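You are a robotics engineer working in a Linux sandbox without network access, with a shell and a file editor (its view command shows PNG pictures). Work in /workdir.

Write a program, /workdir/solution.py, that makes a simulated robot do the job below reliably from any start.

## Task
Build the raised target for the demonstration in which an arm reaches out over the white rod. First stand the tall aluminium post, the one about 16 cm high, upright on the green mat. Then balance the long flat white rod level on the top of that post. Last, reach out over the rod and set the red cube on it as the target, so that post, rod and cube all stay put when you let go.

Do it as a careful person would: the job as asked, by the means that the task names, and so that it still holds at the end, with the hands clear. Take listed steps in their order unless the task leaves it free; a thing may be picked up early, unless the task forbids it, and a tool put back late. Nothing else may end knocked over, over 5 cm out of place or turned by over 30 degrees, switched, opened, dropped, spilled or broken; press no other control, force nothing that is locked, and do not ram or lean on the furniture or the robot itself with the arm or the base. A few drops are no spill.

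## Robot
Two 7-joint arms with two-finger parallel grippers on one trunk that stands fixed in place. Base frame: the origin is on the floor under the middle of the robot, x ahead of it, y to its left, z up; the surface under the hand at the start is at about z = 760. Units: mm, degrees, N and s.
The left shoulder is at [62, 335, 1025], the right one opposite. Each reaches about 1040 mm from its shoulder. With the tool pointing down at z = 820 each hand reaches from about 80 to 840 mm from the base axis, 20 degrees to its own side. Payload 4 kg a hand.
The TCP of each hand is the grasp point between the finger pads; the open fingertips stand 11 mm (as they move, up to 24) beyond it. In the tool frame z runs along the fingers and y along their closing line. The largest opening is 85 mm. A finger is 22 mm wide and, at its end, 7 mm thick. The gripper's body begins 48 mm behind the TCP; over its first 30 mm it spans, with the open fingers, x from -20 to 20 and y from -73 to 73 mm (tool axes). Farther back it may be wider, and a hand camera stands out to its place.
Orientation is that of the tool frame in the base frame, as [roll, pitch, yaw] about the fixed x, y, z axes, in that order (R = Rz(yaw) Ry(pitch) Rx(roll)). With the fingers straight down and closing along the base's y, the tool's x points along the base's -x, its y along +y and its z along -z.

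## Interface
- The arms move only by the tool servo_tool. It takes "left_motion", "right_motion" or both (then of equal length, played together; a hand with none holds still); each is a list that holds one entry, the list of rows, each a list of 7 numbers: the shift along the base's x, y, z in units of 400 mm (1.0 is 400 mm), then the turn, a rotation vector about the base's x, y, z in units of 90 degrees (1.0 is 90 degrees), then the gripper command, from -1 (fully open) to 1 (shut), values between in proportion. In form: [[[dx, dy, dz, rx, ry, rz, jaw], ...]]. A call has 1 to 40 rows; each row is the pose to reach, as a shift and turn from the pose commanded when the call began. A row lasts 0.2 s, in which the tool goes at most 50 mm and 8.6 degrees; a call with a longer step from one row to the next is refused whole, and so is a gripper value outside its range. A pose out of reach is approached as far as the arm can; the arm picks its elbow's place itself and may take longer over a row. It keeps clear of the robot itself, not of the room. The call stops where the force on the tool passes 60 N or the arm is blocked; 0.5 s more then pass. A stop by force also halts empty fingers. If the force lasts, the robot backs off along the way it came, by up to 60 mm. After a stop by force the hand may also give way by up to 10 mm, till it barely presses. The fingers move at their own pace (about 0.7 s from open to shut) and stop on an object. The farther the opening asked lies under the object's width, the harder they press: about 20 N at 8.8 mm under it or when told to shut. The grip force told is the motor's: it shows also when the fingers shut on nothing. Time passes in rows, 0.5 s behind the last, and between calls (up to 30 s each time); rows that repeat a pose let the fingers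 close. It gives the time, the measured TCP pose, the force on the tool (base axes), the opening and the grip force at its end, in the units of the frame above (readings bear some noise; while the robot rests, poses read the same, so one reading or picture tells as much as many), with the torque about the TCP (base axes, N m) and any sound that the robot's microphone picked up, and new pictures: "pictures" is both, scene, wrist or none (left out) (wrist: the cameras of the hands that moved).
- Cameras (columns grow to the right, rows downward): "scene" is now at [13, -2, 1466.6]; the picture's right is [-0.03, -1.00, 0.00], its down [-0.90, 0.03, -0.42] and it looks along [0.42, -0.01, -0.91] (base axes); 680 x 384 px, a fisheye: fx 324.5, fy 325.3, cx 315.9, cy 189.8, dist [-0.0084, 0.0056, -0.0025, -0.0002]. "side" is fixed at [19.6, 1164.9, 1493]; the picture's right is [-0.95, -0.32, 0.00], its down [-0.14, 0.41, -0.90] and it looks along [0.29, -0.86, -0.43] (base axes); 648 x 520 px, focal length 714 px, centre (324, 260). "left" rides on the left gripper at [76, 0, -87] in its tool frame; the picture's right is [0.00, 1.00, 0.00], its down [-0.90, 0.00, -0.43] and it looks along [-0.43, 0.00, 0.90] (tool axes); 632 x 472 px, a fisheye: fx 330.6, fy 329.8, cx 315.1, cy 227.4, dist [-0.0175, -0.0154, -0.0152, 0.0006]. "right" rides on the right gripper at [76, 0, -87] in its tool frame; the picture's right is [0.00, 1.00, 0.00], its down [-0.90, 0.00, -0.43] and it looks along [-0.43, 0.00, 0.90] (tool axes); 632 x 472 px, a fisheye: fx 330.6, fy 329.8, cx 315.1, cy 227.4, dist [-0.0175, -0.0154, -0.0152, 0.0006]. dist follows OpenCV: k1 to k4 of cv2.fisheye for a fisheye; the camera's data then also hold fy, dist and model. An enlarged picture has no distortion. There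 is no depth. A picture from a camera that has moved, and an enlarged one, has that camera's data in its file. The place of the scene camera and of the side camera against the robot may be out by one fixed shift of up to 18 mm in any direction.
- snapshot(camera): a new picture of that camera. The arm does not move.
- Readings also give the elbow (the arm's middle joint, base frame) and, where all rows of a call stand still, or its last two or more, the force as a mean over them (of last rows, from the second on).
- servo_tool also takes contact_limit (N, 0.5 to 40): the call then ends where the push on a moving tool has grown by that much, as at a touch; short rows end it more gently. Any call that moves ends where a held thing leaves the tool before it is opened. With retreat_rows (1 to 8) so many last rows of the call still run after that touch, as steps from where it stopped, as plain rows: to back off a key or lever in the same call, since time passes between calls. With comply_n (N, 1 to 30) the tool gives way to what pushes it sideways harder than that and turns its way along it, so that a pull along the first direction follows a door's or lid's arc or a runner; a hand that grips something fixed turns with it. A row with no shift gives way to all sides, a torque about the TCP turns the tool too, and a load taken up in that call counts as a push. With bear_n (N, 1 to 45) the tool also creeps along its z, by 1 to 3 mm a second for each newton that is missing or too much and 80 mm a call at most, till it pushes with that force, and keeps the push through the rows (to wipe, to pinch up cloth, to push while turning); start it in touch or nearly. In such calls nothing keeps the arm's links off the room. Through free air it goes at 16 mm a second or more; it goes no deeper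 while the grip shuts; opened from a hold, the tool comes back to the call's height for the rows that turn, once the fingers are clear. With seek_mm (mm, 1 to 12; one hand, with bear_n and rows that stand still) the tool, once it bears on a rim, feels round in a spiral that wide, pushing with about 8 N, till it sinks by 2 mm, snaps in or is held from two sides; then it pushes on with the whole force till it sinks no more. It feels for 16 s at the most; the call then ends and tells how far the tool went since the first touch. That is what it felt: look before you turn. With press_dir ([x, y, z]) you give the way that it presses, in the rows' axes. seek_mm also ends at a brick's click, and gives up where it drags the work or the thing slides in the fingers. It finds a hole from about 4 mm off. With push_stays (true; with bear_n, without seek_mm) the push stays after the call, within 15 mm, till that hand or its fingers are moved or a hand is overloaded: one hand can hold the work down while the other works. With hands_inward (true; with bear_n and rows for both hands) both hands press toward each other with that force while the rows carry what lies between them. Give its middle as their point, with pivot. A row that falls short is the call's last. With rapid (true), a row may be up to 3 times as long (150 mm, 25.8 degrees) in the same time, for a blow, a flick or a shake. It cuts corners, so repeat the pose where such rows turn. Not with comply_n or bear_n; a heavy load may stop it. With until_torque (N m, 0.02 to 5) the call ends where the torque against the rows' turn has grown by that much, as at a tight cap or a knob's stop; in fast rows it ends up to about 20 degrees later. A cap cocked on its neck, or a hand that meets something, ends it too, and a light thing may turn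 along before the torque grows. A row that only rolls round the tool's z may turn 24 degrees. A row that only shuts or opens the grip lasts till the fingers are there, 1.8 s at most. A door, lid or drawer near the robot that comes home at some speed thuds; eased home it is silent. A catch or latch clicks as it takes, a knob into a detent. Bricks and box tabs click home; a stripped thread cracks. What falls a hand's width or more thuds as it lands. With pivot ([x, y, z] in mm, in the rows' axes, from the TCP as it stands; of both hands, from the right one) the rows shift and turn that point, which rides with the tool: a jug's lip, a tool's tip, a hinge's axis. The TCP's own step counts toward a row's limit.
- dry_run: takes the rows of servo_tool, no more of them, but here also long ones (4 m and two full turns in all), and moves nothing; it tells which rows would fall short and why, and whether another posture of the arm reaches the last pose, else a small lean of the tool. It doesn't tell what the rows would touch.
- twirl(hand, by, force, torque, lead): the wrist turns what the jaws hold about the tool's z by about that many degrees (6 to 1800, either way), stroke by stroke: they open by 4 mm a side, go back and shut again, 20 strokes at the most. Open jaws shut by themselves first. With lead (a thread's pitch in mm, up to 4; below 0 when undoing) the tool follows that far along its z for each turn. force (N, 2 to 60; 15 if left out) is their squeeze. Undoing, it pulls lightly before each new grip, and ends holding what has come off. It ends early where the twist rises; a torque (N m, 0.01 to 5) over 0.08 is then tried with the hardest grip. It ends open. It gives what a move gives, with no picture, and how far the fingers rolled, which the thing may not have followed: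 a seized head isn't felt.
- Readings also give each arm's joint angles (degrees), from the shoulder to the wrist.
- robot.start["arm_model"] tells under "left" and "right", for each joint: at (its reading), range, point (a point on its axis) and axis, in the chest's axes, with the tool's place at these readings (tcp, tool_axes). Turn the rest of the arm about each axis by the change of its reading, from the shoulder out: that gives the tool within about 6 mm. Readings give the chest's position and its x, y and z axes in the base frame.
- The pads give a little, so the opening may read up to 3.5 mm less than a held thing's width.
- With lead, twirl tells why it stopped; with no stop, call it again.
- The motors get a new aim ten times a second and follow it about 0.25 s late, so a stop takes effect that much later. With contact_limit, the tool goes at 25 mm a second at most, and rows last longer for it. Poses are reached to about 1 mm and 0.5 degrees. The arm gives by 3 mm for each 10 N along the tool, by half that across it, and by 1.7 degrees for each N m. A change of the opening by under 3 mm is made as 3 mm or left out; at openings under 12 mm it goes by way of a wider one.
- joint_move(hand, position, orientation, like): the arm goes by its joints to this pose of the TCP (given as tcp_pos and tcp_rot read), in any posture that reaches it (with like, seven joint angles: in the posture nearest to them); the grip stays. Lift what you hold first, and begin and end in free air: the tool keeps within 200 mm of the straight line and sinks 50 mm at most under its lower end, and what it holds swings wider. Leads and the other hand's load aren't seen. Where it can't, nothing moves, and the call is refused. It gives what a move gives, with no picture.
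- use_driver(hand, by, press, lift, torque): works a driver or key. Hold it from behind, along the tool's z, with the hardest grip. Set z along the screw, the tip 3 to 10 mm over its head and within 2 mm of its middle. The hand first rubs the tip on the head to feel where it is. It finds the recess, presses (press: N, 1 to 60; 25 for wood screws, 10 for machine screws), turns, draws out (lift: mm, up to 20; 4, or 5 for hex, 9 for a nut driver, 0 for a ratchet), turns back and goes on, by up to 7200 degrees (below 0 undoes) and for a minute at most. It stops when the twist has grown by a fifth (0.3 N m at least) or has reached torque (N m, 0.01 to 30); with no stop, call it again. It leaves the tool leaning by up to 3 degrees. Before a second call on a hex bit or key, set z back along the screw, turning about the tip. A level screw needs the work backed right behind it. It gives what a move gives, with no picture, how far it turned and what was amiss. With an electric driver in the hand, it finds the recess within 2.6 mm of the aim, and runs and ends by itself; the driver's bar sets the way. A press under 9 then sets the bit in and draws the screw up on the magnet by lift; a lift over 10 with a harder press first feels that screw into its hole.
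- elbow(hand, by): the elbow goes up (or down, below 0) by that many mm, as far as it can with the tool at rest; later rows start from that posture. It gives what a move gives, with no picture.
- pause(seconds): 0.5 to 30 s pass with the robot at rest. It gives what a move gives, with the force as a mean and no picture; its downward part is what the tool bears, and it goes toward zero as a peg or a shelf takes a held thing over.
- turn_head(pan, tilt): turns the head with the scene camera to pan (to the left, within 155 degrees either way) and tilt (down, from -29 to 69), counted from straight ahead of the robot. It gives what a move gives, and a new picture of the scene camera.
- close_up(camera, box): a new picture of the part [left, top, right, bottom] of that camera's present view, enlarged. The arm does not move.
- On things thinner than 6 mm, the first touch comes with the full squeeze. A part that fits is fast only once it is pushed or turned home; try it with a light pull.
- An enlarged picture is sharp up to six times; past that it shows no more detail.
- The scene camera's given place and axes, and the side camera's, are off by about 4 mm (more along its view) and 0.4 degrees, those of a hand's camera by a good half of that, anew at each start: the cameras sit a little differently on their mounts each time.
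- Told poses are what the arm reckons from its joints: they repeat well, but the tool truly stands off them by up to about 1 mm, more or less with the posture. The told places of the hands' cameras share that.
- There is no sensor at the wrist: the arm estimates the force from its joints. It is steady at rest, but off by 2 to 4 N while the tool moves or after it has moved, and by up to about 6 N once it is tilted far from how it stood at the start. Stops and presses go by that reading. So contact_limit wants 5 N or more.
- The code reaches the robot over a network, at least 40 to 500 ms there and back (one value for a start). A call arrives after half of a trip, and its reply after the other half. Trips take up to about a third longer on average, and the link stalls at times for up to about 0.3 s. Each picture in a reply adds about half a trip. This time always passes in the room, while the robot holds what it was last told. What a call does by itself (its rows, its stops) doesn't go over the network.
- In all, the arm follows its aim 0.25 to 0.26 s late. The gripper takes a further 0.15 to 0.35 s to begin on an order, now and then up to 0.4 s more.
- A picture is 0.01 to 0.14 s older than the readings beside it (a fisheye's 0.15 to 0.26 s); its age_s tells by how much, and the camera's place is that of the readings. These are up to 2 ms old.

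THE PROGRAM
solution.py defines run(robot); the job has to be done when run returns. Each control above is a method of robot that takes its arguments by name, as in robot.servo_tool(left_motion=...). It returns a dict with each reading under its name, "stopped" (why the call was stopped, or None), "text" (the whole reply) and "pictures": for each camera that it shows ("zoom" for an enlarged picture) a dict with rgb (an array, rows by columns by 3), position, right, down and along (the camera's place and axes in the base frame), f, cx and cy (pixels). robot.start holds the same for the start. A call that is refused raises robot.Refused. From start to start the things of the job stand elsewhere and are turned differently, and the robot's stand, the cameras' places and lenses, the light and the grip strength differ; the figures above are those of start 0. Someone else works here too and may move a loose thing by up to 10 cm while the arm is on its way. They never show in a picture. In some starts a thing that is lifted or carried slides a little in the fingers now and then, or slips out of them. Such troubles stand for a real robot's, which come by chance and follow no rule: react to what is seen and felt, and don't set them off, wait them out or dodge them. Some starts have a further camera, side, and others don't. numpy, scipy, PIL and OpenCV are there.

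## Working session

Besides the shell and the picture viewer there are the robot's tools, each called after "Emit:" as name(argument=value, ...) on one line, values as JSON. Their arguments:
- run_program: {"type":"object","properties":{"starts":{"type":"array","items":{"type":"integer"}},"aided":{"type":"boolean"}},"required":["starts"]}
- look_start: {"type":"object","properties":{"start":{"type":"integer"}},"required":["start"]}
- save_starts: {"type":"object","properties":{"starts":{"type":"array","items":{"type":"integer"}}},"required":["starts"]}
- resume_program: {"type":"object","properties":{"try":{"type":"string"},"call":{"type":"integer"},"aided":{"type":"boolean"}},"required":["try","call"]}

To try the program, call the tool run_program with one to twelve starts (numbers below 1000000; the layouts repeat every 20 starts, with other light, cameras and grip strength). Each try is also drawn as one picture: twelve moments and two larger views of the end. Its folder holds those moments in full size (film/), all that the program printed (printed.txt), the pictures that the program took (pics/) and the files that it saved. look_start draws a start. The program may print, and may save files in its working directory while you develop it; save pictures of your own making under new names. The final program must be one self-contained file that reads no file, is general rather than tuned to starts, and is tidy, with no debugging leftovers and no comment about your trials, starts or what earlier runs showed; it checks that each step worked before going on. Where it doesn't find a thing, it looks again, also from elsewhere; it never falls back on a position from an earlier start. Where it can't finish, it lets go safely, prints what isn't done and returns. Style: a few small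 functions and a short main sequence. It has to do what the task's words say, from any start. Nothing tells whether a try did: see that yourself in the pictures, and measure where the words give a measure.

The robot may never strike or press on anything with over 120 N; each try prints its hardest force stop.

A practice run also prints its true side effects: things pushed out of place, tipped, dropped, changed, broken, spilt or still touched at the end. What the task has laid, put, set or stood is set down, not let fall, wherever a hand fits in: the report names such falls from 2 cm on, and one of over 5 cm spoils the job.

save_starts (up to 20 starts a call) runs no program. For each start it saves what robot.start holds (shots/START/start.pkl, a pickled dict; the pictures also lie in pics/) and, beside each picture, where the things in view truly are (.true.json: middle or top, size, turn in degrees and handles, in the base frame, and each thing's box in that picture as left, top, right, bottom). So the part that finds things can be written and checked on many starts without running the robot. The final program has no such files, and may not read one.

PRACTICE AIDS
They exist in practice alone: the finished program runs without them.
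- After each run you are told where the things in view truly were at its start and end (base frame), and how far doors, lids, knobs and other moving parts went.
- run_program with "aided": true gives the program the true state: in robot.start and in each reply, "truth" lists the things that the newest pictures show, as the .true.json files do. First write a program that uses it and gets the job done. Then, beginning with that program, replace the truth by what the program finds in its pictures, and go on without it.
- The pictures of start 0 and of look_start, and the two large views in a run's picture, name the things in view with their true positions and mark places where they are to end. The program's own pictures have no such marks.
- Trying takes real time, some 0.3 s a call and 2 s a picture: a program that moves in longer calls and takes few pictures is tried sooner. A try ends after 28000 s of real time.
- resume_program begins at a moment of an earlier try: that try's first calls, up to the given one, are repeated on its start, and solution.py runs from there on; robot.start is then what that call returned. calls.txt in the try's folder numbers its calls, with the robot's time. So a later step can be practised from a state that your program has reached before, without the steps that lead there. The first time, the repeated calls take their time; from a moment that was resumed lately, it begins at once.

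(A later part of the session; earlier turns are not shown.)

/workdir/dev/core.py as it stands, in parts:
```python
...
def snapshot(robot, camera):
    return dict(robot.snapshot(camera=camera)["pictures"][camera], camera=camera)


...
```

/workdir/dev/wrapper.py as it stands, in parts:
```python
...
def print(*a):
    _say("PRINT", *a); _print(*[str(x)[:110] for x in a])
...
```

Emit:
run_program(starts=[50,51,52,53,54,55,56,57,58,59], aided=false)

```text
start 50: the program ran to its end; ended at 270 s after 107 calls; force stops 0; side effects: none; picture: runs/026_start50/film.png
truly, at the start (base frame, mm): aluminium profile post middle [1008.0, -29.0, 840.0], turned -21.0 degrees; green grid mat middle [736.0, 160.0, 761.0], turned -90.0 degrees; white rod middle [369.0, 105.0, 764.0], turned 108.0 degrees; aluminium post top top [1008.0, -29.0, 920.0], turned -23.0 degrees; red cube middle [701.0, -201.0, 775.0], turned 129.0 degrees; esc key middle [507.0, -299.0, 793.0], slid to -0.0 (shut 0.0, open 3.0); grave key middle [487.0, -309.0, 791.0], slid to -0.0 (shut 0.0, open 3.0); media web key middle [535.0, -290.0, 793.0], slid to -0.0 (shut 0.0, open 1.0); tab key middle [472.0, -322.0, 790.0], slid to -0.0 (shut 0.0, open 3.0); one key middle [496.0, -326.0, 791.0], slid to -0.0 (shut 0.0, open 3.0); caps key middle [456.0, -332.0, 788.0], slid to -0.0 (shut 0.0, open 3.0); media mail key middle [543.0, -307.0, 793.0], slid to -0.0 (shut 0.0, open 1.0); shift key middle [442.0, -345.0, 787.0], slid to -0.0 (shut 0.0, open 3.0); letter q key middle [483.0, -343.0, 790.0], slid to -0.0 (shut 0.0, open 3.0); function one key middle [524.0, -333.0, 793.0], slid to -0.0 (shut 0.0, open 3.0); ctrl key middle [421.0, -347.0, 785.0], slid to -0.0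 (shut 0.0, open 3.0)
truly, at the end (base frame, mm): aluminium profile post middle [581.0, 237.0, 843.0], turned 31.0 degrees; green grid mat middle [736.0, 160.0, 761.0], turned -90.0 degrees; white rod middle [581.0, 235.0, 927.0], turned 90.0 degrees; aluminium post top top [581.0, 237.0, 923.0], turned 29.0 degrees; red cube middle [582.0, 235.0, 940.0], turned 90.0 degrees; right alt key middle [514.0, -532.0, 785.0], slid to -0.0 (shut 0.0, open 3.0); menu key middle [525.0, -553.0, 785.0], slid to -0.0 (shut 0.0, open 3.0); space key middle [479.0, -462.0, 785.0], slid to -0.0 (shut 0.0, open 3.0); right ctrl key middle [537.0, -577.0, 785.0], slid to -0.0 (shut 0.0, open 3.0); dot key middle [524.0, -509.0, 787.0], slid to -0.0 (shut 0.0, open 3.0); comma key middle [515.0, -492.0, 787.0], slid to -0.0 (shut 0.0, open 3.0); slash key middle [532.0, -526.0, 787.0], slid to -0.0 (shut 0.0, open 3.0); letter m key middle [507.0, -475.0, 787.0], slid to -0.0 (shut 0.0, open 3.0); right shift key middle [548.0, -557.0, 787.0], slid to -0.0 (shut 0.0, open 3.0); letter n key middle [498.0, -458.0, 787.0], slid to -0.0 (shut 0.0, open 3.0); left key middle [550.0, -603.0, 785.0], slid to -0.0 (shut 0.0, open 3.0)
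truly, parts that move: esc key slides from 0 (shut) to 3 (open) mm: -0 at the start, -0 to -0 on the way, -0 at the end; grave key slides from 0 (shut) to 3 (open) mm: -0 at the start, -0 to -0 on the way, -0 at the end; media web key slides from 0 (shut) to 1 (open) mm: -0 at the start, -0 to -0 on the way, -0 at the end; tab key slides from 0 (shut) to 3 (open) mm: -0 at the start, -0 to -0 on the way, -0 at the end; one key slides from 0 (shut) to 3 (open) mm: -0 at the start, -0 to -0 on the way, -0 at the end; caps key slides from 0 (shut) to 3 (open) mm: -0 at the start, -0 to -0 on the way, -0 at the end; media mail key slides from 0 (shut) to 1 (open) mm: -0 at the start, -0 to -0 on the way, -0 at the end; shift key slides from 0 (shut) to 3 (open) mm: -0 at the start, -0 to -0 on the way, -0 at the end
Post, rod and cube are in place.

start 51: the program ran to its end; ended at 258 s after 123 calls; force stops 0; side effects: none; picture: runs/026_start51/film.png
truly, at the start (base frame, mm): aluminium profile post middle [607.0, -228.0, 840.0], turned 106.0 degrees; green grid mat middle [736.0, 60.0, 761.0], turned -90.0 degrees; white rod middle [420.0, -149.0, 764.0], turned 3.0 degrees; aluminium post top top [607.0, -228.0, 920.0], turned 104.0 degrees; red cube middle [690.0, -290.0, 775.0], turned 101.0 degrees; grey ball stand middle [698.0, 67.0, 794.0], turned -90.0 degrees; grave key middle [487.0, -409.0, 791.0], slid to -0.0 (shut 0.0, open 3.0); esc key middle [507.0, -399.0, 793.0], slid to -0.0 (shut 0.0, open 3.0); tab key middle [472.0, -422.0, 790.0], slid to -0.0 (shut 0.0, open 3.0); caps key middle [456.0, -432.0, 788.0], slid to -0.0 (shut 0.0, open 3.0); one key middle [496.0, -426.0, 791.0], slid to -0.0 (shut 0.0, open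 3.0); media web key middle [535.0, -390.0, 793.0], slid to -0.0 (shut 0.0, open 1.0); shift key middle [442.0, -445.0, 787.0], slid to -0.0 (shut 0.0, open 3.0); letter q key middle [483.0, -443.0, 790.0], slid to -0.0 (shut 0.0, open 3.0); ctrl key middle [422.0, -447.0, 785.0], slid to -0.0 (shut 0.0, open 3.0); two key middle [504.0, -443.0, 791.0], slid to -0.0 (shut 0.0, open 3.0)
truly, at the end (base frame, mm): aluminium profile post middle [593.0, 125.0, 843.0], turned 150.0 degrees; green grid mat middle [736.0, 60.0, 761.0], turned -90.0 degrees; white rod middle [596.0, 124.0, 927.0], turned -90.0 degrees; aluminium post top top [593.0, 125.0, 923.0], turned 148.0 degrees; red cube middle [596.0, 128.0, 940.0], turned -180.0 degrees; space key middle [479.0, -562.0, 785.0], slid to -0.0 (shut 0.0, open 3.0); alt key middle [444.0, -492.0, 785.0], slid to -0.0 (shut 0.0, open 3.0); letter v key middle [481.0, -524.0, 787.0], slid to -0.0 (shut 0.0, open 3.0); letter b key middle [490.0, -541.0, 787.0], slid to -0.0 (shut 0.0, open 3.0); letter c key middle [473.0, -507.0, 787.0], slid to -0.0 (shut 0.0, open 3.0); letter n key middle [498.0, -558.0, 787.0], slid to -0.0 (shut 0.0, open 3.0); letter x key middle [464.0, -490.0, 787.0], slid to -0.0 (shut 0.0, open 3.0); fn key middle [433.0, -471.0, 785.0], slid to -0.0 (shut 0.0, open 3.0); letter m key middle [507.0, -575.0, 787.0], slid to -0.0 (shut 0.0, open 3.0); letter g key middle [502.0, -524.0, 788.0], slid to -0.0 (shut 0.0, open 3.0); letter z key middle [456.0, -473.0, 787.0], slid to -0.0 (shut 0.0, open 3.0)
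truly, parts that move: grave key slides from 0 (shut) to 3 (open) mm: -0 at the start, -0 to -0 on the way, -0 at the end; esc key slides from 0 (shut) to 3 (open) mm: -0 at the start, -0 to -0 on the way, -0 at the end; tab key slides from 0 (shut) to 3 (open) mm: -0 at the start, -0 to -0 on the way, -0 at the end; caps key slides from 0 (shut) to 3 (open) mm: -0 at the start, -0 to -0 on the way, -0 at the end; one key slides from 0 (shut) to 3 (open) mm: -0 at the start, -0 to -0 on the way, -0 at the end; media web key slides from 0 (shut) to 1 (open) mm: -0 at the start, -0 to -0 on the way, -0 at the end; shift key slides from 0 (shut) to 3 (open) mm: -0 at the start, -0 to -0 on the way, -0 at the end; letter q key slides from 0 (shut) to 3 (open) mm: -0 at the start, -0 to -0 on the way, -0 at the end
Post, rod and cube are in place.

start 52: the program ran to its end; ended at 238 s after 115 calls; force stops 0; side effects: none; picture: runs/026_start52/film.png
truly, at the start (base frame, mm): aluminium profile post middle [733.0, -80.0, 840.0], turned -58.0 degrees; green grid mat middle [786.0, 110.0, 761.0], turned -90.0 degrees; white rod middle [502.0, 57.0, 764.0], turned -92.0 degrees; aluminium post top top [733.0, -80.0, 920.0], turned -60.0 degrees; red cube middle [716.0, -226.0, 775.0], turned -56.0 degrees; grave key middle [537.0, -359.0, 791.0], slid to -0.0 (shut 0.0, open 3.0); esc key middle [557.0, -349.0, 793.0], slid to -0.0 (shut 0.0, open 3.0); tab key middle [522.0, -372.0, 790.0], slid to -0.0 (shut 0.0, open 3.0); caps key middle [506.0, -382.0, 788.0], slid to -0.0 (shut 0.0, open 3.0); ctrl key middle [471.0, -397.0, 785.0], slid to -0.0 (shut 0.0, open 3.0); shift key middle [492.0, -395.0, 787.0], slid to -0.0 (shut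 0.0, open 3.0); one key middle [546.0, -376.0, 791.0], slid to -0.0 (shut 0.0, open 3.0); media web key middle [585.0, -340.0, 793.0], slid to -0.0 (shut 0.0, open 1.0); letter q key middle [533.0, -393.0, 790.0], slid to -0.0 (shut 0.0, open 3.0); letter a key middle [518.0, -406.0, 788.0], slid to -0.0 (shut 0.0, open 3.0); media mail key middle [593.0, -357.0, 793.0], slid to -0.0 (shut 0.0, open 1.0)
truly, at the end (base frame, mm): aluminium profile post middle [642.0, 201.0, 843.0], turned -45.0 degrees; green grid mat middle [786.0, 110.0, 761.0], turned -90.0 degrees; white rod middle [642.0, 199.0, 927.0], turned -90.0 degrees; aluminium post top top [642.0, 201.0, 923.0], turned -47.0 degrees; red cube middle [642.0, 199.0, 940.0], turned -90.0 degrees; space key middle [529.0, -512.0, 785.0], slid to -0.0 (shut 0.0, open 3.0); alt key middle [494.0, -442.0, 785.0], slid to -0.0 (shut 0.0, open 3.0); letter b key middle [540.0, -491.0, 787.0], slid to -0.0 (shut 0.0, open 3.0); letter n key middle [548.0, -508.0, 787.0], slid to -0.0 (shut 0.0, open 3.0); letter v key middle [531.0, -474.0, 787.0], slid to -0.0 (shut 0.0, open 3.0); letter m key middle [557.0, -525.0, 787.0], slid to -0.0 (shut 0.0, open 3.0); right alt key middle [564.0, -582.0, 785.0], slid to -0.0 (shut 0.0, open 3.0); letter c key middle [523.0, -457.0, 787.0], slid to -0.0 (shut 0.0, open 3.0); comma key middle [565.0, -542.0, 787.0], slid to -0.0 (shut 0.0, open 3.0); fn key middle [483.0, -421.0, 785.0], slid to -0.0 (shut 0.0, open 3.0); letter x key middle [514.0, -440.0, 787.0], slid to -0.0 (shut 0.0, open 3.0)
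truly, parts that move: grave key slides from 0 (shut) to 3 (open) mm: -0 at the start, -0 to -0 on the way, -0 at the end; esc key slides from 0 (shut) to 3 (open) mm: -0 at the start, -0 to -0 on the way, -0 at the end; tab key slides from 0 (shut) to 3 (open) mm: -0 at the start, -0 to -0 on the way, -0 at the end; caps key slides from 0 (shut) to 3 (open) mm: -0 at the start, -0 to -0 on the way, -0 at the end; ctrl key slides from 0 (shut) to 3 (open) mm: -0 at the start, -0 to -0 on the way, -0 at the end; shift key slides from 0 (shut) to 3 (open) mm: -0 at the start, -0 to -0 on the way, -0 at the end; one key slides from 0 (shut) to 3 (open) mm: -0 at the start, -0 to -0 on the way, -0 at the end; media web key slides from 0 (shut) to 1 (open) mm: -0 at the start, -0 to -0 on the way, -0 at the end
Post, rod and cube are in place.

start 53: the program ran to its end; ended at 294 s after 120 calls; force stops 0; side effects: none; picture: runs/026_start53/film.png
truly, at the start (base frame, mm): aluminium profile post middle [902.0, -140.0, 840.0], turned -126.0 degrees; green grid mat middle [736.0, 160.0, 761.0], turned -90.0 degrees; white rod middle [432.0, -159.0, 764.0], turned 180.0 degrees; aluminium post top top [902.0, -140.0, 920.0], turned -128.0 degrees; red cube middle [725.0, -182.0, 775.0], turned 16.0 degrees; grave key middle [487.0, -309.0, 791.0], slid to -0.0 (shut 0.0, open 3.0); tab key middle [472.0, -322.0, 790.0], slid to -0.0 (shut 0.0, open 3.0); caps key middle [456.0, -332.0, 788.0], slid to -0.0 (shut 0.0, open 3.0); esc key middle [507.0, -299.0, 793.0], slid to -0.0 (shut 0.0, open 3.0); shift key middle [442.0, -345.0, 787.0], slid to -0.0 (shut 0.0, open 3.0); ctrl key middle [421.0, -347.0, 785.0], slid to -0.0 (shut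 0.0, open 3.0); one key middle [496.0, -326.0, 791.0], slid to -0.0 (shut 0.0, open 3.0); letter q key middle [483.0, -343.0, 790.0], slid to -0.0 (shut 0.0, open 3.0); media web key middle [535.0, -290.0, 793.0], slid to -0.0 (shut 0.0, open 1.0); letter a key middle [468.0, -356.0, 788.0], slid to -0.0 (shut 0.0, open 3.0); two key middle [504.0, -343.0, 791.0], slid to -0.0 (shut 0.0, open 3.0)
truly, at the end (base frame, mm): aluminium profile post middle [556.0, 250.0, 843.0], turned -60.0 degrees; green grid mat middle [736.0, 160.0, 761.0], turned -90.0 degrees; white rod middle [557.0, 250.0, 927.0], turned -91.0 degrees; aluminium post top top [556.0, 250.0, 923.0], turned -62.0 degrees; red cube middle [557.0, 248.0, 940.0], turned 179.0 degrees; right alt key middle [514.0, -532.0, 785.0], slid to -0.0 (shut 0.0, open 3.0); menu key middle [525.0, -553.0, 785.0], slid to -0.0 (shut 0.0, open 3.0); space key middle [479.0, -462.0, 785.0], slid to -0.0 (shut 0.0, open 3.0); right ctrl key middle [537.0, -577.0, 785.0], slid to -0.0 (shut 0.0, open 3.0); dot key middle [524.0, -509.0, 787.0], slid to -0.0 (shut 0.0, open 3.0); comma key middle [515.0, -492.0, 787.0], slid to -0.0 (shut 0.0, open 3.0); slash key middle [532.0, -526.0, 787.0], slid to -0.0 (shut 0.0, open 3.0); letter m key middle [507.0, -475.0, 787.0], slid to -0.0 (shut 0.0, open 3.0); right shift key middle [548.0, -557.0, 787.0], slid to -0.0 (shut 0.0, open 3.0); letter n key middle [498.0, -458.0, 787.0], slid to -0.0 (shut 0.0, open 3.0); left key middle [550.0, -603.0, 785.0], slid to -0.0 (shut 0.0, open 3.0)
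truly, parts that move: grave key slides from 0 (shut) to 3 (open) mm: -0 at the start, -0 to -0 on the way, -0 at the end; tab key slides from 0 (shut) to 3 (open) mm: -0 at the start, -0 to -0 on the way, -0 at the end; caps key slides from 0 (shut) to 3 (open) mm: -0 at the start, -0 to -0 on the way, -0 at the end; esc key slides from 0 (shut) to 3 (open) mm: -0 at the start, -0 to -0 on the way, -0 at the end; shift key slides from 0 (shut) to 3 (open) mm: -0 at the start, -0 to -0 on the way, -0 at the end; ctrl key slides from 0 (shut) to 3 (open) mm: -0 at the start, -0 to -0 on the way, -0 at the end; one key slides from 0 (shut) to 3 (open) mm: -0 at the start, -0 to -0 on the way, -0 at the end; letter q key slides from 0 (shut) to 3 (open) mm: -0 at the start, -0 to -0 on the way, -0 at the end
Post, rod and cube are in place.

start 54: the program ran to its end; ended at 229 s after 111 calls; force stops 0; side effects: none; picture: runs/026_start54/film.png
truly, at the start (base frame, mm): aluminium profile post middle [633.0, -143.0, 840.0], turned 66.0 degrees; green grid mat middle [786.0, 60.0, 761.0], turned -90.0 degrees; white rod middle [410.0, -60.0, 764.0], turned 89.0 degrees; aluminium post top top [633.0, -143.0, 920.0], turned 64.0 degrees; red cube middle [743.0, -137.0, 775.0], turned 19.0 degrees; grave key middle [537.0, -409.0, 791.0], slid to -0.0 (shut 0.0, open 3.0); tab key middle [522.0, -422.0, 790.0], slid to -0.0 (shut 0.0, open 3.0); esc key middle [557.0, -399.0, 793.0], slid to -0.0 (shut 0.0, open 3.0); caps key middle [506.0, -432.0, 788.0], slid to -0.0 (shut 0.0, open 3.0); ctrl key middle [471.0, -447.0, 785.0], slid to -0.0 (shut 0.0, open 3.0); shift key middle [492.0, -445.0, 787.0], slid to -0.0 (shut 0.0, open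 3.0); one key middle [546.0, -426.0, 791.0], slid to -0.0 (shut 0.0, open 3.0); media web key middle [585.0, -390.0, 793.0], slid to -0.0 (shut 0.0, open 1.0); letter q key middle [533.0, -443.0, 790.0], slid to -0.0 (shut 0.0, open 3.0); letter a key middle [518.0, -456.0, 788.0], slid to -0.0 (shut 0.0, open 3.0); fn key middle [483.0, -471.0, 785.0], slid to -0.0 (shut 0.0, open 3.0)
truly, at the end (base frame, mm): aluminium profile post middle [631.0, 154.0, 843.0], turned 75.0 degrees; green grid mat middle [786.0, 60.0, 761.0], turned -90.0 degrees; white rod middle [634.0, 153.0, 927.0], turned 76.0 degrees; aluminium post top top [631.0, 154.0, 923.0], turned 73.0 degrees; red cube middle [633.0, 151.0, 940.0], turned 75.0 degrees; alt key middle [494.0, -492.0, 785.0], slid to -0.0 (shut 0.0, open 3.0); space key middle [529.0, -562.0, 785.0], slid to -0.0 (shut 0.0, open 3.0); fn key middle [483.0, -471.0, 785.0], slid to -0.0 (shut 0.0, open 3.0); letter c key middle [523.0, -507.0, 787.0], slid to -0.0 (shut 0.0, open 3.0); letter v key middle [531.0, -524.0, 787.0], slid to -0.0 (shut 0.0, open 3.0); letter x key middle [514.0, -490.0, 787.0], slid to -0.0 (shut 0.0, open 3.0); ctrl key middle [471.0, -447.0, 785.0], slid to -0.0 (shut 0.0, open 3.0); letter b key middle [540.0, -541.0, 787.0], slid to -0.0 (shut 0.0, open 3.0); letter z key middle [505.0, -473.0, 787.0], slid to -0.0 (shut 0.0, open 3.0); letter n key middle [548.0, -558.0, 787.0], slid to -0.0 (shut 0.0, open 3.0); shift key middle [492.0, -445.0, 787.0], slid to -0.0 (shut 0.0, open 3.0)
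truly, parts that move: grave key slides from 0 (shut) to 3 (open) mm: -0 at the start, -0 to -0 on the way, -0 at the end; tab key slides from 0 (shut) to 3 (open) mm: -0 at the start, -0 to -0 on the way, -0 at the end; esc key slides from 0 (shut) to 3 (open) mm: -0 at the start, -0 to -0 on the way, -0 at the end; caps key slides from 0 (shut) to 3 (open) mm: -0 at the start, -0 to -0 on the way, -0 at the end; ctrl key slides from 0 (shut) to 3 (open) mm: -0 at the start, -0 to -0 on the way, -0 at the end; shift key slides from 0 (shut) to 3 (open) mm: -0 at the start, -0 to -0 on the way, -0 at the end; one key slides from 0 (shut) to 3 (open) mm: -0 at the start, -0 to -0 on the way, -0 at the end; media web key slides from 0 (shut) to 1 (open) mm: -0 at the start, -0 to -0 on the way, -0 at the end
Post, rod and cube are in place.

start 55: the program ran to its end; ended at 260 s after 112 calls; force stops 0; side effects: none; picture: runs/026_start55/film.png
truly, at the start (base frame, mm): aluminium profile post middle [832.0, -75.0, 840.0], turned 40.0 degrees; green grid mat middle [747.0, 139.0, 761.0], turned 84.0 degrees; white rod middle [388.0, 213.0, 764.0], turned 81.0 degrees; aluminium post top top [832.0, -75.0, 920.0], turned 38.0 degrees; red cube middle [547.0, -194.0, 775.0], turned 169.0 degrees; esc key middle [507.0, -299.0, 793.0], slid to -0.0 (shut 0.0, open 3.0); media web key middle [535.0, -290.0, 793.0], slid to -0.0 (shut 0.0, open 1.0); grave key middle [487.0, -309.0, 791.0], slid to -0.0 (shut 0.0, open 3.0); tab key middle [472.0, -322.0, 790.0], slid to -0.0 (shut 0.0, open 3.0); media mail key middle [543.0, -307.0, 793.0], slid to -0.0 (shut 0.0, open 1.0); one key middle [496.0, -326.0, 791.0], slid to -0.0 (shut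 0.0, open 3.0); caps key middle [456.0, -332.0, 788.0], slid to -0.0 (shut 0.0, open 3.0); function one key middle [524.0, -333.0, 793.0], slid to -0.0 (shut 0.0, open 3.0); letter q key middle [483.0, -343.0, 790.0], slid to -0.0 (shut 0.0, open 3.0); media find key middle [552.0, -324.0, 793.0], slid to -0.0 (shut 0.0, open 1.0); shift key middle [442.0, -345.0, 787.0], slid to -0.0 (shut 0.0, open 3.0)
truly, at the end (base frame, mm): aluminium profile post middle [592.0, 248.0, 843.0], turned 30.0 degrees; green grid mat middle [747.0, 139.0, 761.0], turned 84.0 degrees; white rod middle [593.0, 248.0, 927.0], turned 90.0 degrees; aluminium post top top [592.0, 248.0, 923.0], turned 28.0 degrees; red cube middle [593.0, 250.0, 940.0], turned -180.0 degrees; right alt key middle [514.0, -532.0, 785.0], slid to -0.0 (shut 0.0, open 3.0); menu key middle [525.0, -553.0, 785.0], slid to -0.0 (shut 0.0, open 3.0); space key middle [479.0, -462.0, 785.0], slid to -0.0 (shut 0.0, open 3.0); right ctrl key middle [537.0, -577.0, 785.0], slid to -0.0 (shut 0.0, open 3.0); dot key middle [524.0, -509.0, 787.0], slid to -0.0 (shut 0.0, open 3.0); comma key middle [515.0, -492.0, 787.0], slid to -0.0 (shut 0.0, open 3.0); slash key middle [532.0, -526.0, 787.0], slid to -0.0 (shut 0.0, open 3.0); letter m key middle [507.0, -475.0, 787.0], slid to -0.0 (shut 0.0, open 3.0); right shift key middle [548.0, -557.0, 787.0], slid to -0.0 (shut 0.0, open 3.0); letter n key middle [498.0, -458.0, 787.0], slid to -0.0 (shut 0.0, open 3.0); left key middle [550.0, -603.0, 785.0], slid to -0.0 (shut 0.0, open 3.0)
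truly, parts that move: esc key slides from 0 (shut) to 3 (open) mm: -0 at the start, -0 to -0 on the way, -0 at the end; media web key slides from 0 (shut) to 1 (open) mm: -0 at the start, -0 to -0 on the way, -0 at the end; grave key slides from 0 (shut) to 3 (open) mm: -0 at the start, -0 to -0 on the way, -0 at the end; tab key slides from 0 (shut) to 3 (open) mm: -0 at the start, -0 to -0 on the way, -0 at the end; media mail key slides from 0 (shut) to 1 (open) mm: -0 at the start, -0 to -0 on the way, -0 at the end; one key slides from 0 (shut) to 3 (open) mm: -0 at the start, -0 to -0 on the way, -0 at the end; caps key slides from 0 (shut) to 3 (open) mm: -0 at the start, -0 to -0 on the way, -0 at the end; function one key slides from 0 (shut) to 3 (open) mm: -0 at the start, -0 to -0 on the way, -0 at the end
Post, rod and cube are in place.

start 56: the program ran to its end; ended at 259 s after 110 calls; force stops 0; side effects: none; picture: runs/026_start56/film.png
truly, at the start (base frame, mm): aluminium profile post middle [948.0, -195.0, 840.0], turned -28.0 degrees; green grid mat middle [786.0, 110.0, 761.0], turned -90.0 degrees; white rod middle [364.0, 186.0, 764.0], turned 101.0 degrees; aluminium post top top [948.0, -195.0, 920.0], turned -30.0 degrees; red cube middle [578.0, -86.0, 775.0], turned -114.0 degrees; grave key middle [537.0, -359.0, 791.0], slid to -0.0 (shut 0.0, open 3.0); esc key middle [557.0, -349.0, 793.0], slid to -0.0 (shut 0.0, open 3.0); tab key middle [522.0, -372.0, 790.0], slid to -0.0 (shut 0.0, open 3.0); caps key middle [506.0, -382.0, 788.0], slid to -0.0 (shut 0.0, open 3.0); ctrl key middle [471.0, -397.0, 785.0], slid to -0.0 (shut 0.0, open 3.0); media web key middle [585.0, -340.0, 793.0], slid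 to -0.0 (shut 0.0, open 1.0); shift key middle [492.0, -395.0, 787.0], slid to -0.0 (shut 0.0, open 3.0); one key middle [546.0, -376.0, 791.0], slid to -0.0 (shut 0.0, open 3.0); letter q key middle [533.0, -393.0, 790.0], slid to -0.0 (shut 0.0, open 3.0); media mail key middle [593.0, -357.0, 793.0], slid to -0.0 (shut 0.0, open 1.0); letter a key middle [518.0, -406.0, 788.0], slid to -0.0 (shut 0.0, open 3.0)
truly, at the end (base frame, mm): aluminium profile post middle [626.0, 188.0, 843.0], turned 15.0 degrees; green grid mat middle [786.0, 110.0, 761.0], turned -90.0 degrees; white rod middle [628.0, 191.0, 927.0], turned 120.0 degrees; aluminium post top top [626.0, 188.0, 923.0], turned 13.0 degrees; red cube middle [629.0, 189.0, 940.0], turned -150.0 degrees; space key middle [529.0, -512.0, 785.0], slid to -0.0 (shut 0.0, open 3.0); alt key middle [494.0, -442.0, 785.0], slid to -0.0 (shut 0.0, open 3.0); letter b key middle [540.0, -491.0, 787.0], slid to -0.0 (shut 0.0, open 3.0); letter n key middle [548.0, -508.0, 787.0], slid to -0.0 (shut 0.0, open 3.0); letter v key middle [531.0, -474.0, 787.0], slid to -0.0 (shut 0.0, open 3.0); letter m key middle [557.0, -525.0, 787.0], slid to -0.0 (shut 0.0, open 3.0); right alt key middle [564.0, -582.0, 785.0], slid to -0.0 (shut 0.0, open 3.0); letter c key middle [523.0, -457.0, 787.0], slid to -0.0 (shut 0.0, open 3.0); comma key middle [565.0, -542.0, 787.0], slid to -0.0 (shut 0.0, open 3.0); fn key middle [483.0, -421.0, 785.0], slid to -0.0 (shut 0.0, open 3.0); letter x key middle [514.0, -440.0, 787.0], slid to -0.0 (shut 0.0, open 3.0)
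truly, parts that move: grave key slides from 0 (shut) to 3 (open) mm: -0 at the start, -0 to -0 on the way, -0 at the end; esc key slides from 0 (shut) to 3 (open) mm: -0 at the start, -0 to -0 on the way, -0 at the end; tab key slides from 0 (shut) to 3 (open) mm: -0 at the start, -0 to -0 on the way, -0 at the end; caps key slides from 0 (shut) to 3 (open) mm: -0 at the start, -0 to -0 on the way, -0 at the end; ctrl key slides from 0 (shut) to 3 (open) mm: -0 at the start, -0 to -0 on the way, -0 at the end; media web key slides from 0 (shut) to 1 (open) mm: -0 at the start, -0 to -0 on the way, -0 at the end; shift key slides from 0 (shut) to 3 (open) mm: -0 at the start, -0 to -0 on the way, -0 at the end; one key slides from 0 (shut) to 3 (open) mm: -0 at the start, -0 to -0 on the way, -0 at the end
Post, rod and cube are in place.

start 57: the program ran to its end; ended at 374 s after 163 calls; force stops 0; side effects: none; picture: runs/026_start57/film.png
truly, at the start (base frame, mm): aluminium profile post middle [917.0, -246.0, 840.0], turned -163.0 degrees; green grid mat middle [786.0, 110.0, 761.0], turned -90.0 degrees; white rod middle [329.0, 38.0, 764.0], turned 88.0 degrees; aluminium post top top [917.0, -246.0, 920.0], turned -165.0 degrees; red cube middle [540.0, -77.0, 775.0], turned -94.0 degrees; grave key middle [537.0, -359.0, 791.0], slid to -0.0 (shut 0.0, open 3.0); tab key middle [522.0, -372.0, 790.0], slid to -0.0 (shut 0.0, open 3.0); caps key middle [506.0, -382.0, 788.0], slid to -0.0 (shut 0.0, open 3.0); esc key middle [557.0, -349.0, 793.0], slid to -0.0 (shut 0.0, open 3.0); shift key middle [492.0, -395.0, 787.0], slid to -0.0 (shut 0.0, open 3.0); ctrl key middle [471.0, -397.0, 785.0], slid to -0.0 (shut 0.0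, open 3.0); one key middle [546.0, -376.0, 791.0], slid to -0.0 (shut 0.0, open 3.0); letter q key middle [533.0, -393.0, 790.0], slid to -0.0 (shut 0.0, open 3.0); letter a key middle [518.0, -406.0, 788.0], slid to -0.0 (shut 0.0, open 3.0); media web key middle [585.0, -340.0, 793.0], slid to -0.0 (shut 0.0, open 1.0); two key middle [554.0, -393.0, 791.0], slid to -0.0 (shut 0.0, open 3.0)
truly, at the end (base frame, mm): aluminium profile post middle [612.0, 205.0, 843.0], turned -150.0 degrees; green grid mat middle [786.0, 110.0, 761.0], turned -90.0 degrees; white rod middle [614.0, 205.0, 927.0], turned 105.0 degrees; aluminium post top top [612.0, 205.0, 923.0], turned -152.0 degrees; red cube middle [614.0, 206.0, 940.0], turned -76.0 degrees; space key middle [529.0, -512.0, 785.0], slid to -0.0 (shut 0.0, open 3.0); alt key middle [494.0, -442.0, 785.0], slid to -0.0 (shut 0.0, open 3.0); letter b key middle [540.0, -491.0, 787.0], slid to -0.0 (shut 0.0, open 3.0); letter n key middle [548.0, -508.0, 787.0], slid to -0.0 (shut 0.0, open 3.0); letter v key middle [531.0, -474.0, 787.0], slid to -0.0 (shut 0.0, open 3.0); letter m key middle [557.0, -525.0, 787.0], slid to -0.0 (shut 0.0, open 3.0); right alt key middle [564.0, -582.0, 785.0], slid to -0.0 (shut 0.0, open 3.0); letter c key middle [523.0, -457.0, 787.0], slid to -0.0 (shut 0.0, open 3.0); comma key middle [565.0, -542.0, 787.0], slid to -0.0 (shut 0.0, open 3.0); fn key middle [483.0, -421.0, 785.0], slid to -0.0 (shut 0.0, open 3.0); letter x key middle [514.0, -440.0, 787.0], slid to -0.0 (shut 0.0, open 3.0)
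truly, parts that move: grave key slides from 0 (shut) to 3 (open) mm: -0 at the start, -0 to -0 on the way, -0 at the end; tab key slides from 0 (shut) to 3 (open) mm: -0 at the start, -0 to -0 on the way, -0 at the end; caps key slides from 0 (shut) to 3 (open) mm: -0 at the start, -0 to -0 on the way, -0 at the end; esc key slides from 0 (shut) to 3 (open) mm: -0 at the start, -0 to -0 on the way, -0 at the end; shift key slides from 0 (shut) to 3 (open) mm: -0 at the start, -0 to -0 on the way, -0 at the end; ctrl key slides from 0 (shut) to 3 (open) mm: -0 at the start, -0 to -0 on the way, -0 at the end; one key slides from 0 (shut) to 3 (open) mm: -0 at the start, -0 to -0 on the way, -0 at the end; letter q key slides from 0 (shut) to 3 (open) mm: -0 at the start, -0 to -0 on the way, -0 at the end
Setback: stopped in row 11 (left hand): the held thing left the tool; the commanded pose is now the measured one
Post, rod and cube are in place.

start 58: the program ran to its end; ended at 597 s after 563 calls; force stops 0; side effects: rod on the floor; rod was dropped, not set down; picture: runs/026_start58/film.png
truly, at the start (base frame, mm): aluminium profile post middle [669.0, -188.0, 840.0], turned -29.0 degrees; green grid mat middle [736.0, 160.0, 761.0], turned -90.0 degrees; white rod middle [301.0, 194.0, 764.0], turned -91.0 degrees; aluminium post top top [669.0, -188.0, 920.0], turned -31.0 degrees; red cube middle [497.0, -192.0, 775.0], turned -153.0 degrees; esc key middle [507.0, -299.0, 793.0], slid to -0.0 (shut 0.0, open 3.0); grave key middle [487.0, -309.0, 791.0], slid to -0.0 (shut 0.0, open 3.0); tab key middle [472.0, -322.0, 790.0], slid to -0.0 (shut 0.0, open 3.0); media web key middle [535.0, -290.0, 793.0], slid to -0.0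 (shut 0.0, open 1.0); caps key middle [456.0, -332.0, 788.0], slid to -0.0 (shut 0.0, open 3.0); one key middle [496.0, -326.0, 791.0], slid to -0.0 (shut 0.0, open 3.0); shift key middle [442.0, -345.0, 787.0], slid to -0.0 (shut 0.0, open 3.0); ctrl key middle [422.0, -347.0, 785.0], slid to -0.0 (shut 0.0, open 3.0); letter q key middle [483.0, -343.0, 790.0], slid to -0.0 (shut 0.0, open 3.0); media mail key middle [544.0, -307.0, 793.0], slid to -0.0 (shut 0.0, open 1.0); function one key middle [524.0, -333.0, 793.0], slid to -0.0 (shut 0.0, open 3.0)
truly, at the end (base frame, mm): aluminium profile post middle [572.0, 240.0, 843.0], turned -16.0 degrees; green grid mat middle [736.0, 160.0, 761.0], turned -90.0 degrees; white rod middle [151.0, 220.0, 43.0], turned -82.0 degrees; aluminium post top top [572.0, 240.0, 923.0], turned -18.0 degrees; red cube middle [497.0, -192.0, 775.0], turned -153.0 degrees; right alt key middle [514.0, -532.0, 785.0], slid to -0.0 (shut 0.0, open 3.0); menu key middle [525.0, -553.0, 785.0], slid to -0.0 (shut 0.0, open 3.0); space key middle [479.0, -462.0, 785.0], slid to -0.0 (shut 0.0, open 3.0); right ctrl key middle [537.0, -576.0, 785.0], slid to -0.0 (shut 0.0, open 3.0); dot key middle [524.0, -509.0, 787.0], slid to -0.0 (shut 0.0, open 3.0); slash key middle [532.0, -525.0, 787.0], slid to -0.0 (shut 0.0, open 3.0); comma key middle [515.0, -492.0, 787.0], slid to -0.0 (shut 0.0, open 3.0); letter m key middle [507.0, -475.0, 787.0], slid to -0.0 (shut 0.0, open 3.0); right shift key middle [548.0, -557.0, 787.0], slid to -0.0 (shut 0.0, open 3.0); letter n key middle [498.0, -458.0, 787.0], slid to -0.0 (shut 0.0, open 3.0); left key middle [550.0, -603.0, 785.0], slid to -0.0 (shut 0.0, open 3.0)
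truly, parts that move: esc key slides from 0 (shut) to 3 (open) mm: -0 at the start, -0 to -0 on the way, -0 at the end; grave key slides from 0 (shut) to 3 (open) mm: -0 at the start, -0 to -0 on the way, -0 at the end; tab key slides from 0 (shut) to 3 (open) mm: -0 at the start, -0 to -0 on the way, -0 at the end; media web key slides from 0 (shut) to 1 (open) mm: -0 at the start, -0 to -0 on the way, -0 at the end; caps key slides from 0 (shut) to 3 (open) mm: -0 at the start, -0 to -0 on the way, -0 at the end; one key slides from 0 (shut) to 3 (open) mm: -0 at the start, -0 to -0 on the way, -0 at the end; shift key slides from 0 (shut) to 3 (open) mm: -0 at the start, -0 to -0 on the way, -0 at the end; ctrl key slides from 0 (shut) to 3 (open) mm: -0 at the start, -0 to -0 on the way, -0 at the end
Setback: stopped in row 12 (left hand): the held thing left the tool; the commanded pose is now the measured one
Setback: stopped in row 11 (left hand): the held thing left the tool; the commanded pose is now the measured one
Setback: stopped in row 12 (left hand): the held thing left the tool; the commanded pose is now the measured one
Setback: the rod is out of reach
Setback: the rod is gone from where it was seen
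Setback: the rod is out of reach
Setback: the rod is out of reach
Setback: the rod is out of reach
Setback: the rod is out of reach
Setback: the rod is out of reach
Setback: the rod is out of reach
Setback: the rod is out of reach
Setback: the rod is out of reach
Not in place: rod, cube

start 59: the program ran to its end; ended at 264 s after 110 calls; force stops 0; side effects: none; picture: runs/026_start59/film.png
truly, at the start (base frame, mm): aluminium profile post middle [927.0, -245.0, 840.0], turned 21.0 degrees; green grid mat middle [786.0, 110.0, 761.0], turned -90.0 degrees; white rod middle [466.0, 67.0, 764.0], turned -84.0 degrees; aluminium post top top [927.0, -245.0, 920.0], turned 19.0 degrees; red cube middle [713.0, -259.0, 775.0], turned 63.0 degrees; grave key middle [537.0, -359.0, 791.0], slid to -0.0 (shut 0.0, open 3.0); tab key middle [522.0, -372.0, 790.0], slid to -0.0 (shut 0.0, open 3.0); caps key middle [506.0, -382.0, 788.0], slid to -0.0 (shut 0.0, open 3.0); esc key middle [557.0, -349.0, 793.0], slid to -0.0 (shut 0.0, open 3.0); shift key middle [492.0, -395.0, 787.0], slid to -0.0 (shut 0.0, open 3.0); ctrl key middle [471.0, -397.0, 785.0], slid to -0.0 (shut 0.0, open 3.0); one key middle [546.0, -376.0, 791.0], slid to -0.0 (shut 0.0, open 3.0); letter q key middle [533.0, -393.0, 790.0], slid to -0.0 (shut 0.0, open 3.0); letter a key middle [518.0, -406.0, 788.0], slid to -0.0 (shut 0.0, open 3.0); media web key middle [585.0, -340.0, 793.0], slid to -0.0 (shut 0.0, open 1.0); two key middle [554.0, -393.0, 791.0], slid to -0.0 (shut 0.0, open 3.0)
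truly, at the end (base frame, mm): aluminium profile post middle [622.0, 194.0, 843.0], turned 30.0 degrees; green grid mat middle [786.0, 110.0, 761.0], turned -90.0 degrees; white rod middle [623.0, 193.0, 927.0], turned -90.0 degrees; aluminium post top top [622.0, 194.0, 923.0], turned 28.0 degrees; red cube middle [624.0, 196.0, 940.0], turned 1.0 degrees; space key middle [529.0, -512.0, 785.0], slid to -0.0 (shut 0.0, open 3.0); alt key middle [494.0, -442.0, 785.0], slid to -0.0 (shut 0.0, open 3.0); letter b key middle [540.0, -491.0, 787.0], slid to -0.0 (shut 0.0, open 3.0); letter n key middle [548.0, -508.0, 787.0], slid to -0.0 (shut 0.0, open 3.0); letter v key middle [531.0, -474.0, 787.0], slid to -0.0 (shut 0.0, open 3.0); letter m key middle [557.0, -525.0, 787.0], slid to -0.0 (shut 0.0, open 3.0); right alt key middle [564.0, -582.0, 785.0], slid to -0.0 (shut 0.0, open 3.0); letter c key middle [523.0, -457.0, 787.0], slid to -0.0 (shut 0.0, open 3.0); comma key middle [565.0, -542.0, 787.0], slid to -0.0 (shut 0.0, open 3.0); fn key middle [483.0, -421.0, 785.0], slid to -0.0 (shut 0.0, open 3.0); letter x key middle [514.0, -440.0, 787.0], slid to -0.0 (shut 0.0, open 3.0)
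truly, parts that move: grave key slides from 0 (shut) to 3 (open) mm: -0 at the start, -0 to -0 on the way, -0 at the end; tab key slides from 0 (shut) to 3 (open) mm: -0 at the start, -0 to -0 on the way, -0 at the end; caps key slides from 0 (shut) to 3 (open) mm: -0 at the start, -0 to -0 on the way, -0 at the end; esc key slides from 0 (shut) to 3 (open) mm: -0 at the start, -0 to -0 on the way, -0 at the end; shift key slides from 0 (shut) to 3 (open) mm: -0 at the start, -0 to -0 on the way, -0 at the end; ctrl key slides from 0 (shut) to 3 (open) mm: -0 at the start, -0 to -0 on the way, -0 at the end; one key slides from 0 (shut) to 3 (open) mm: -0 at the start, -0 to -0 on the way, -0 at the end; letter q key slides from 0 (shut) to 3 (open) mm: -0 at the start, -0 to -0 on the way, -0 at the end
Post, rod and cube are in place.
```

View /workdir/runs/026_start58/film.png

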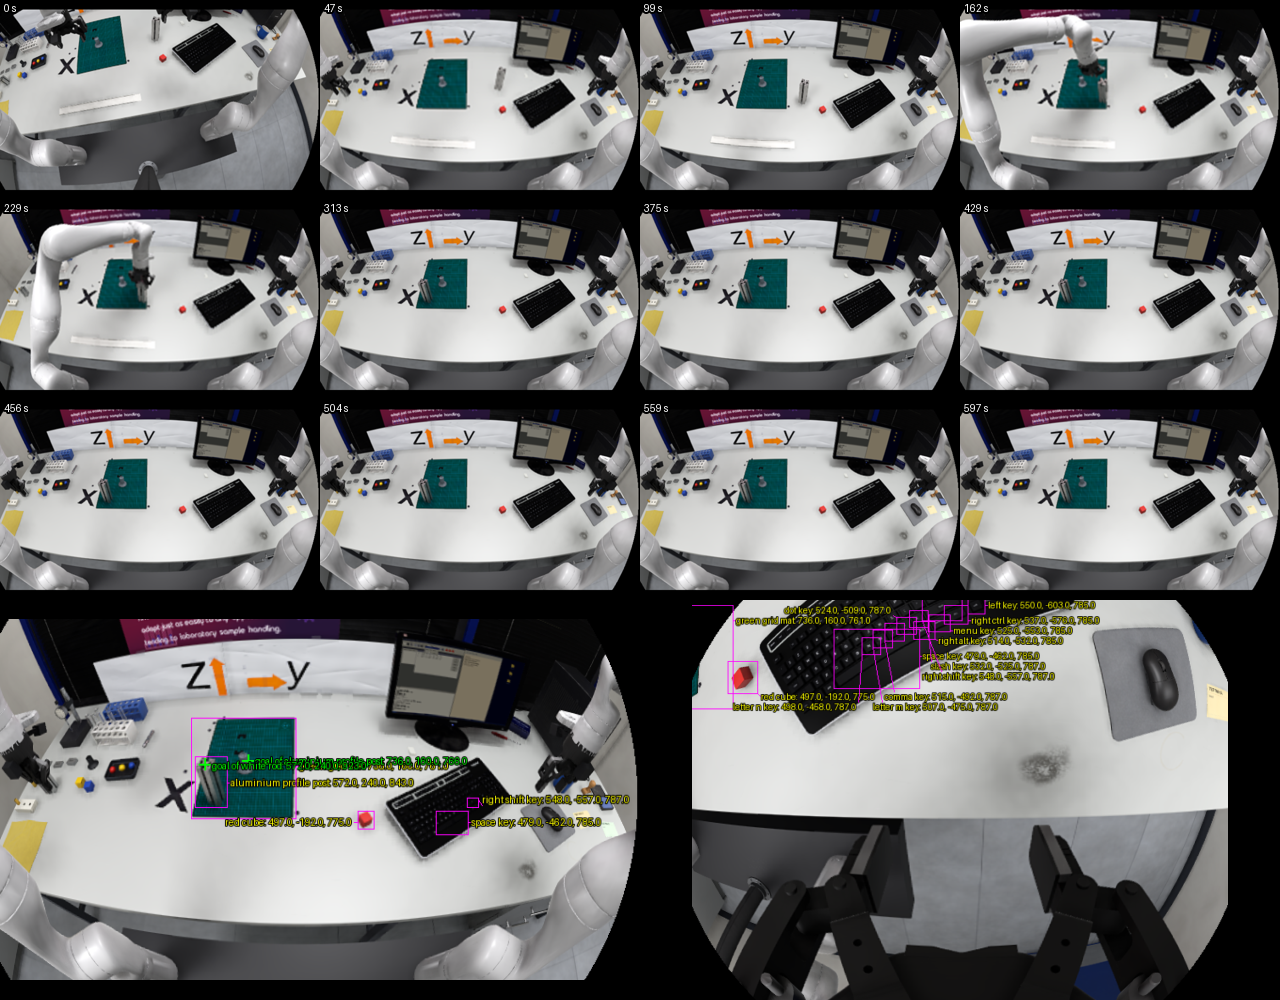

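```bash
cd /workdir; awk '{printf "%s:%s:%s ", $1,$2,substr($4,1,5)}' runs/026_start58/calls.txt | sed -E 's/( [0-9]+:[0-9.]+:dry_r){3,}/ DRYx/g' | fold -w 220; ls runs/026_start58/pics | grep png | grep -v zoom | tr '\n' ' '
```

```text
1:4.6:servo 2:8.9:servo 3:10.8:joint 4:15.2:servo 5:19.6:servo 6:21.1:joint 7:22.6:turn_ 8:23.0:snaps 9:29.6:close 10:39.9:close 11:43.8:close 12:47.0:close 13:47.7:close 14:52.0:close 15:53.4:dry_r 16:59.4:servo 17:61.1
:servo 18:61.4:snaps 19:66.1:close 20:71.6:servo 21:71.9:snaps 22:75.9:servo 23:76.3:snaps 24:80.1:servo 25:81.1:servo 26:82.9:servo 27:85.0:servo 28:88.0:servo 29:89.6:servo 30:91.2:servo 31:96.3:servo 32:98.2:joint 33:
99.4:turn_ 34:99.8:snaps 35:106.1:close 36:115.6:close 37:119.2:close 38:122.2:close 39:123.0:close 40:123.7:close 41:124.5:close 42:128.0:close 43:129.4:dry_r 44:134.8:servo 45:135.7:servo 46:136.0:snaps 47:142.2:close 
48:147.7:servo 49:148.0:snaps 50:151.8:servo 51:152.2:snaps 52:155.4:servo 53:156.4:servo 54:158.2:servo 55:159.2:servo 56:162.1:servo 57:163.7:servo 58:165.3:servo 59:169.7:servo 60:170.9:joint 61:172.2:turn_ 62:172.6:s
naps 63:178.3:close 64:182.7:close 65:192.8:close 66:195.9:close 67:198.8:close 68:199.5:close 69:203.1:close 70:204.3:dry_r 71:209.1:servo 72:210.3:servo 73:210.6:snaps 74:216.0:close 75:221.3:servo 76:221.5:snaps 77:22
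5.5:servo 78:225.8:snaps 79:228.8:servo 80:229.9:servo 81:231.7:servo 82:232.7:servo 83:236.4:servo 84:236.7:snaps 85:238.7:servo 86:240.5:servo 87:245.5:servo 88:247.0:servo 89:249.0:servo 90:250.6:servo 91:254.0:servo 
92:255.1:joint 93:256.4:turn_ 94:256.8:snaps 95:257.3:close 96:260.1:close 97:262.9:close 98:266.2:close 99:266.9:close 100:270.5:close 101:271.4:dry_r 102:276.0:servo 103:276.3:snaps 104:278.8:close 105:279.4:close 106:
280.0:close 107:283.5:servo 108:283.8:snaps 109:286.7:servo 110:287.0:snaps 111:288.9:servo 112:289.9:servo 113:294.6:servo 114:295.6:servo 115:297.1:servo 116:298.1:servo 117:301.1:servo 118:302.6:servo 119:304.2:servo 
120:308.6:servo 121:311.3:joint 122:312.6:turn_ 123:313.1:snaps 124:313.5:close 125:316.0:close 126:318.8:close 127:321.9:close 128:322.7:close 129:326.7:close DRYx 170:339.6:turn_ 171:340.0:snaps 172:340.4:close 173:342
.9:close 174:345.6:close 175:348.4:close 176:349.1:close 177:349.9:close 178:353.9:close DRYx 196:360.9:servo 197:364.3:servo 198:364.6:snaps 199:367.4:close 200:368.1:close 201:372.1:servo 202:373.2:joint 203:374.5:turn
_ 204:374.9:snaps 205:375.4:close 206:378.2:close 207:381.1:close 208:384.2:close 209:384.9:close 210:388.7:close DRYx 251:401.7:turn_ 252:402.1:snaps 253:402.5:close 254:405.2:close 255:408.1:close 256:408.8:close 257:4
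09.5:close 258:410.2:close 259:413.5:close 260:414.2:close 261:417.9:close DRYx 294:428.9:turn_ 295:429.2:snaps 296:429.7:close 297:432.4:close 298:435.5:close 299:438.0:close 300:438.7:close 301:439.4:close 302:443.0:cl
ose DRYx 343:456.1:turn_ 344:456.5:snaps 345:456.9:close 346:459.2:close 347:462.1:close 348:464.8:close 349:468.7:close DRYx 382:479.6:turn_ 383:480.0:snaps 384:480.4:close 385:483.1:close 386:486.1:close 387:486.9:clos
e 388:489.6:close 389:492.9:close DRYx 422:503.8:turn_ 423:504.2:snaps 424:504.6:close 425:507.6:close 426:509.9:close 427:510.6:close 428:511.5:close 429:512.1:close 430:515.2:close 431:515.9:close 432:516.6:close 433:5
20.5:close DRYx 474:533.5:turn_ 475:533.9:snaps 476:534.3:close 477:537.1:close 478:539.8:close 479:542.8:close 480:543.5:close 481:544.2:close 482:547.9:close DRYx 515:558.6:turn_ 516:559.0:snaps 517:559.5:close 518:562
.2:close 519:565.1:close 520:567.8:close 521:568.5:close 522:572.3:close DRYx 555:583.1:turn_ 556:583.5:snaps 557:584.0:close 558:586.4:close 559:589.2:close 560:592.2:close 561:592.9:close 562:593.6:close 563:597.1:clos
e 000_left.png 000_right.png 000_scene.png 000_side.png 010_scene.png 011_scene.png 026_left.png 031_left.png 033_left.png 046_scene.png 047_scene.png 063_left.png 067_left.png 070_left.png 082_scene.png 083_scene.png 097_left.png 101_left.png 103_left.png 110_left.png 120_scene.png 121_scene.png 131_left.png 136_left.png 139_left.png 152_scene.png 153_scene.png 201_scene.png 202_scene.png 230_right.png 235_scene.png 236_scene.png 284_scene.png 285_scene.png 328_scene.png 329_scene.png 378_scene.png 379_scene.png 417_scene.png 418_scene.png 457_scene.png 458_scene.png 510_scene.png 511_scene.png 551_scene.png 552_scene.png 591_scene.png 592_scene.png 
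```

```bash
cd /workdir; cat > solution.py <<'E'
def show(tag, r):
    print(tag, r["clock"] if "clock" in r else "", [(t["name"], t["centre"], t.get("yaw"), t.get("tilt")) for t in r.get("truth") or [] if "rod" in t["name"]])
def run(robot):
    print(robot.start["text"][:900])
    for cam in ("left", "scene", "left"):
        show(cam, robot.snapshot(camera=cam))
E
echo ok
```

```text
ok
```

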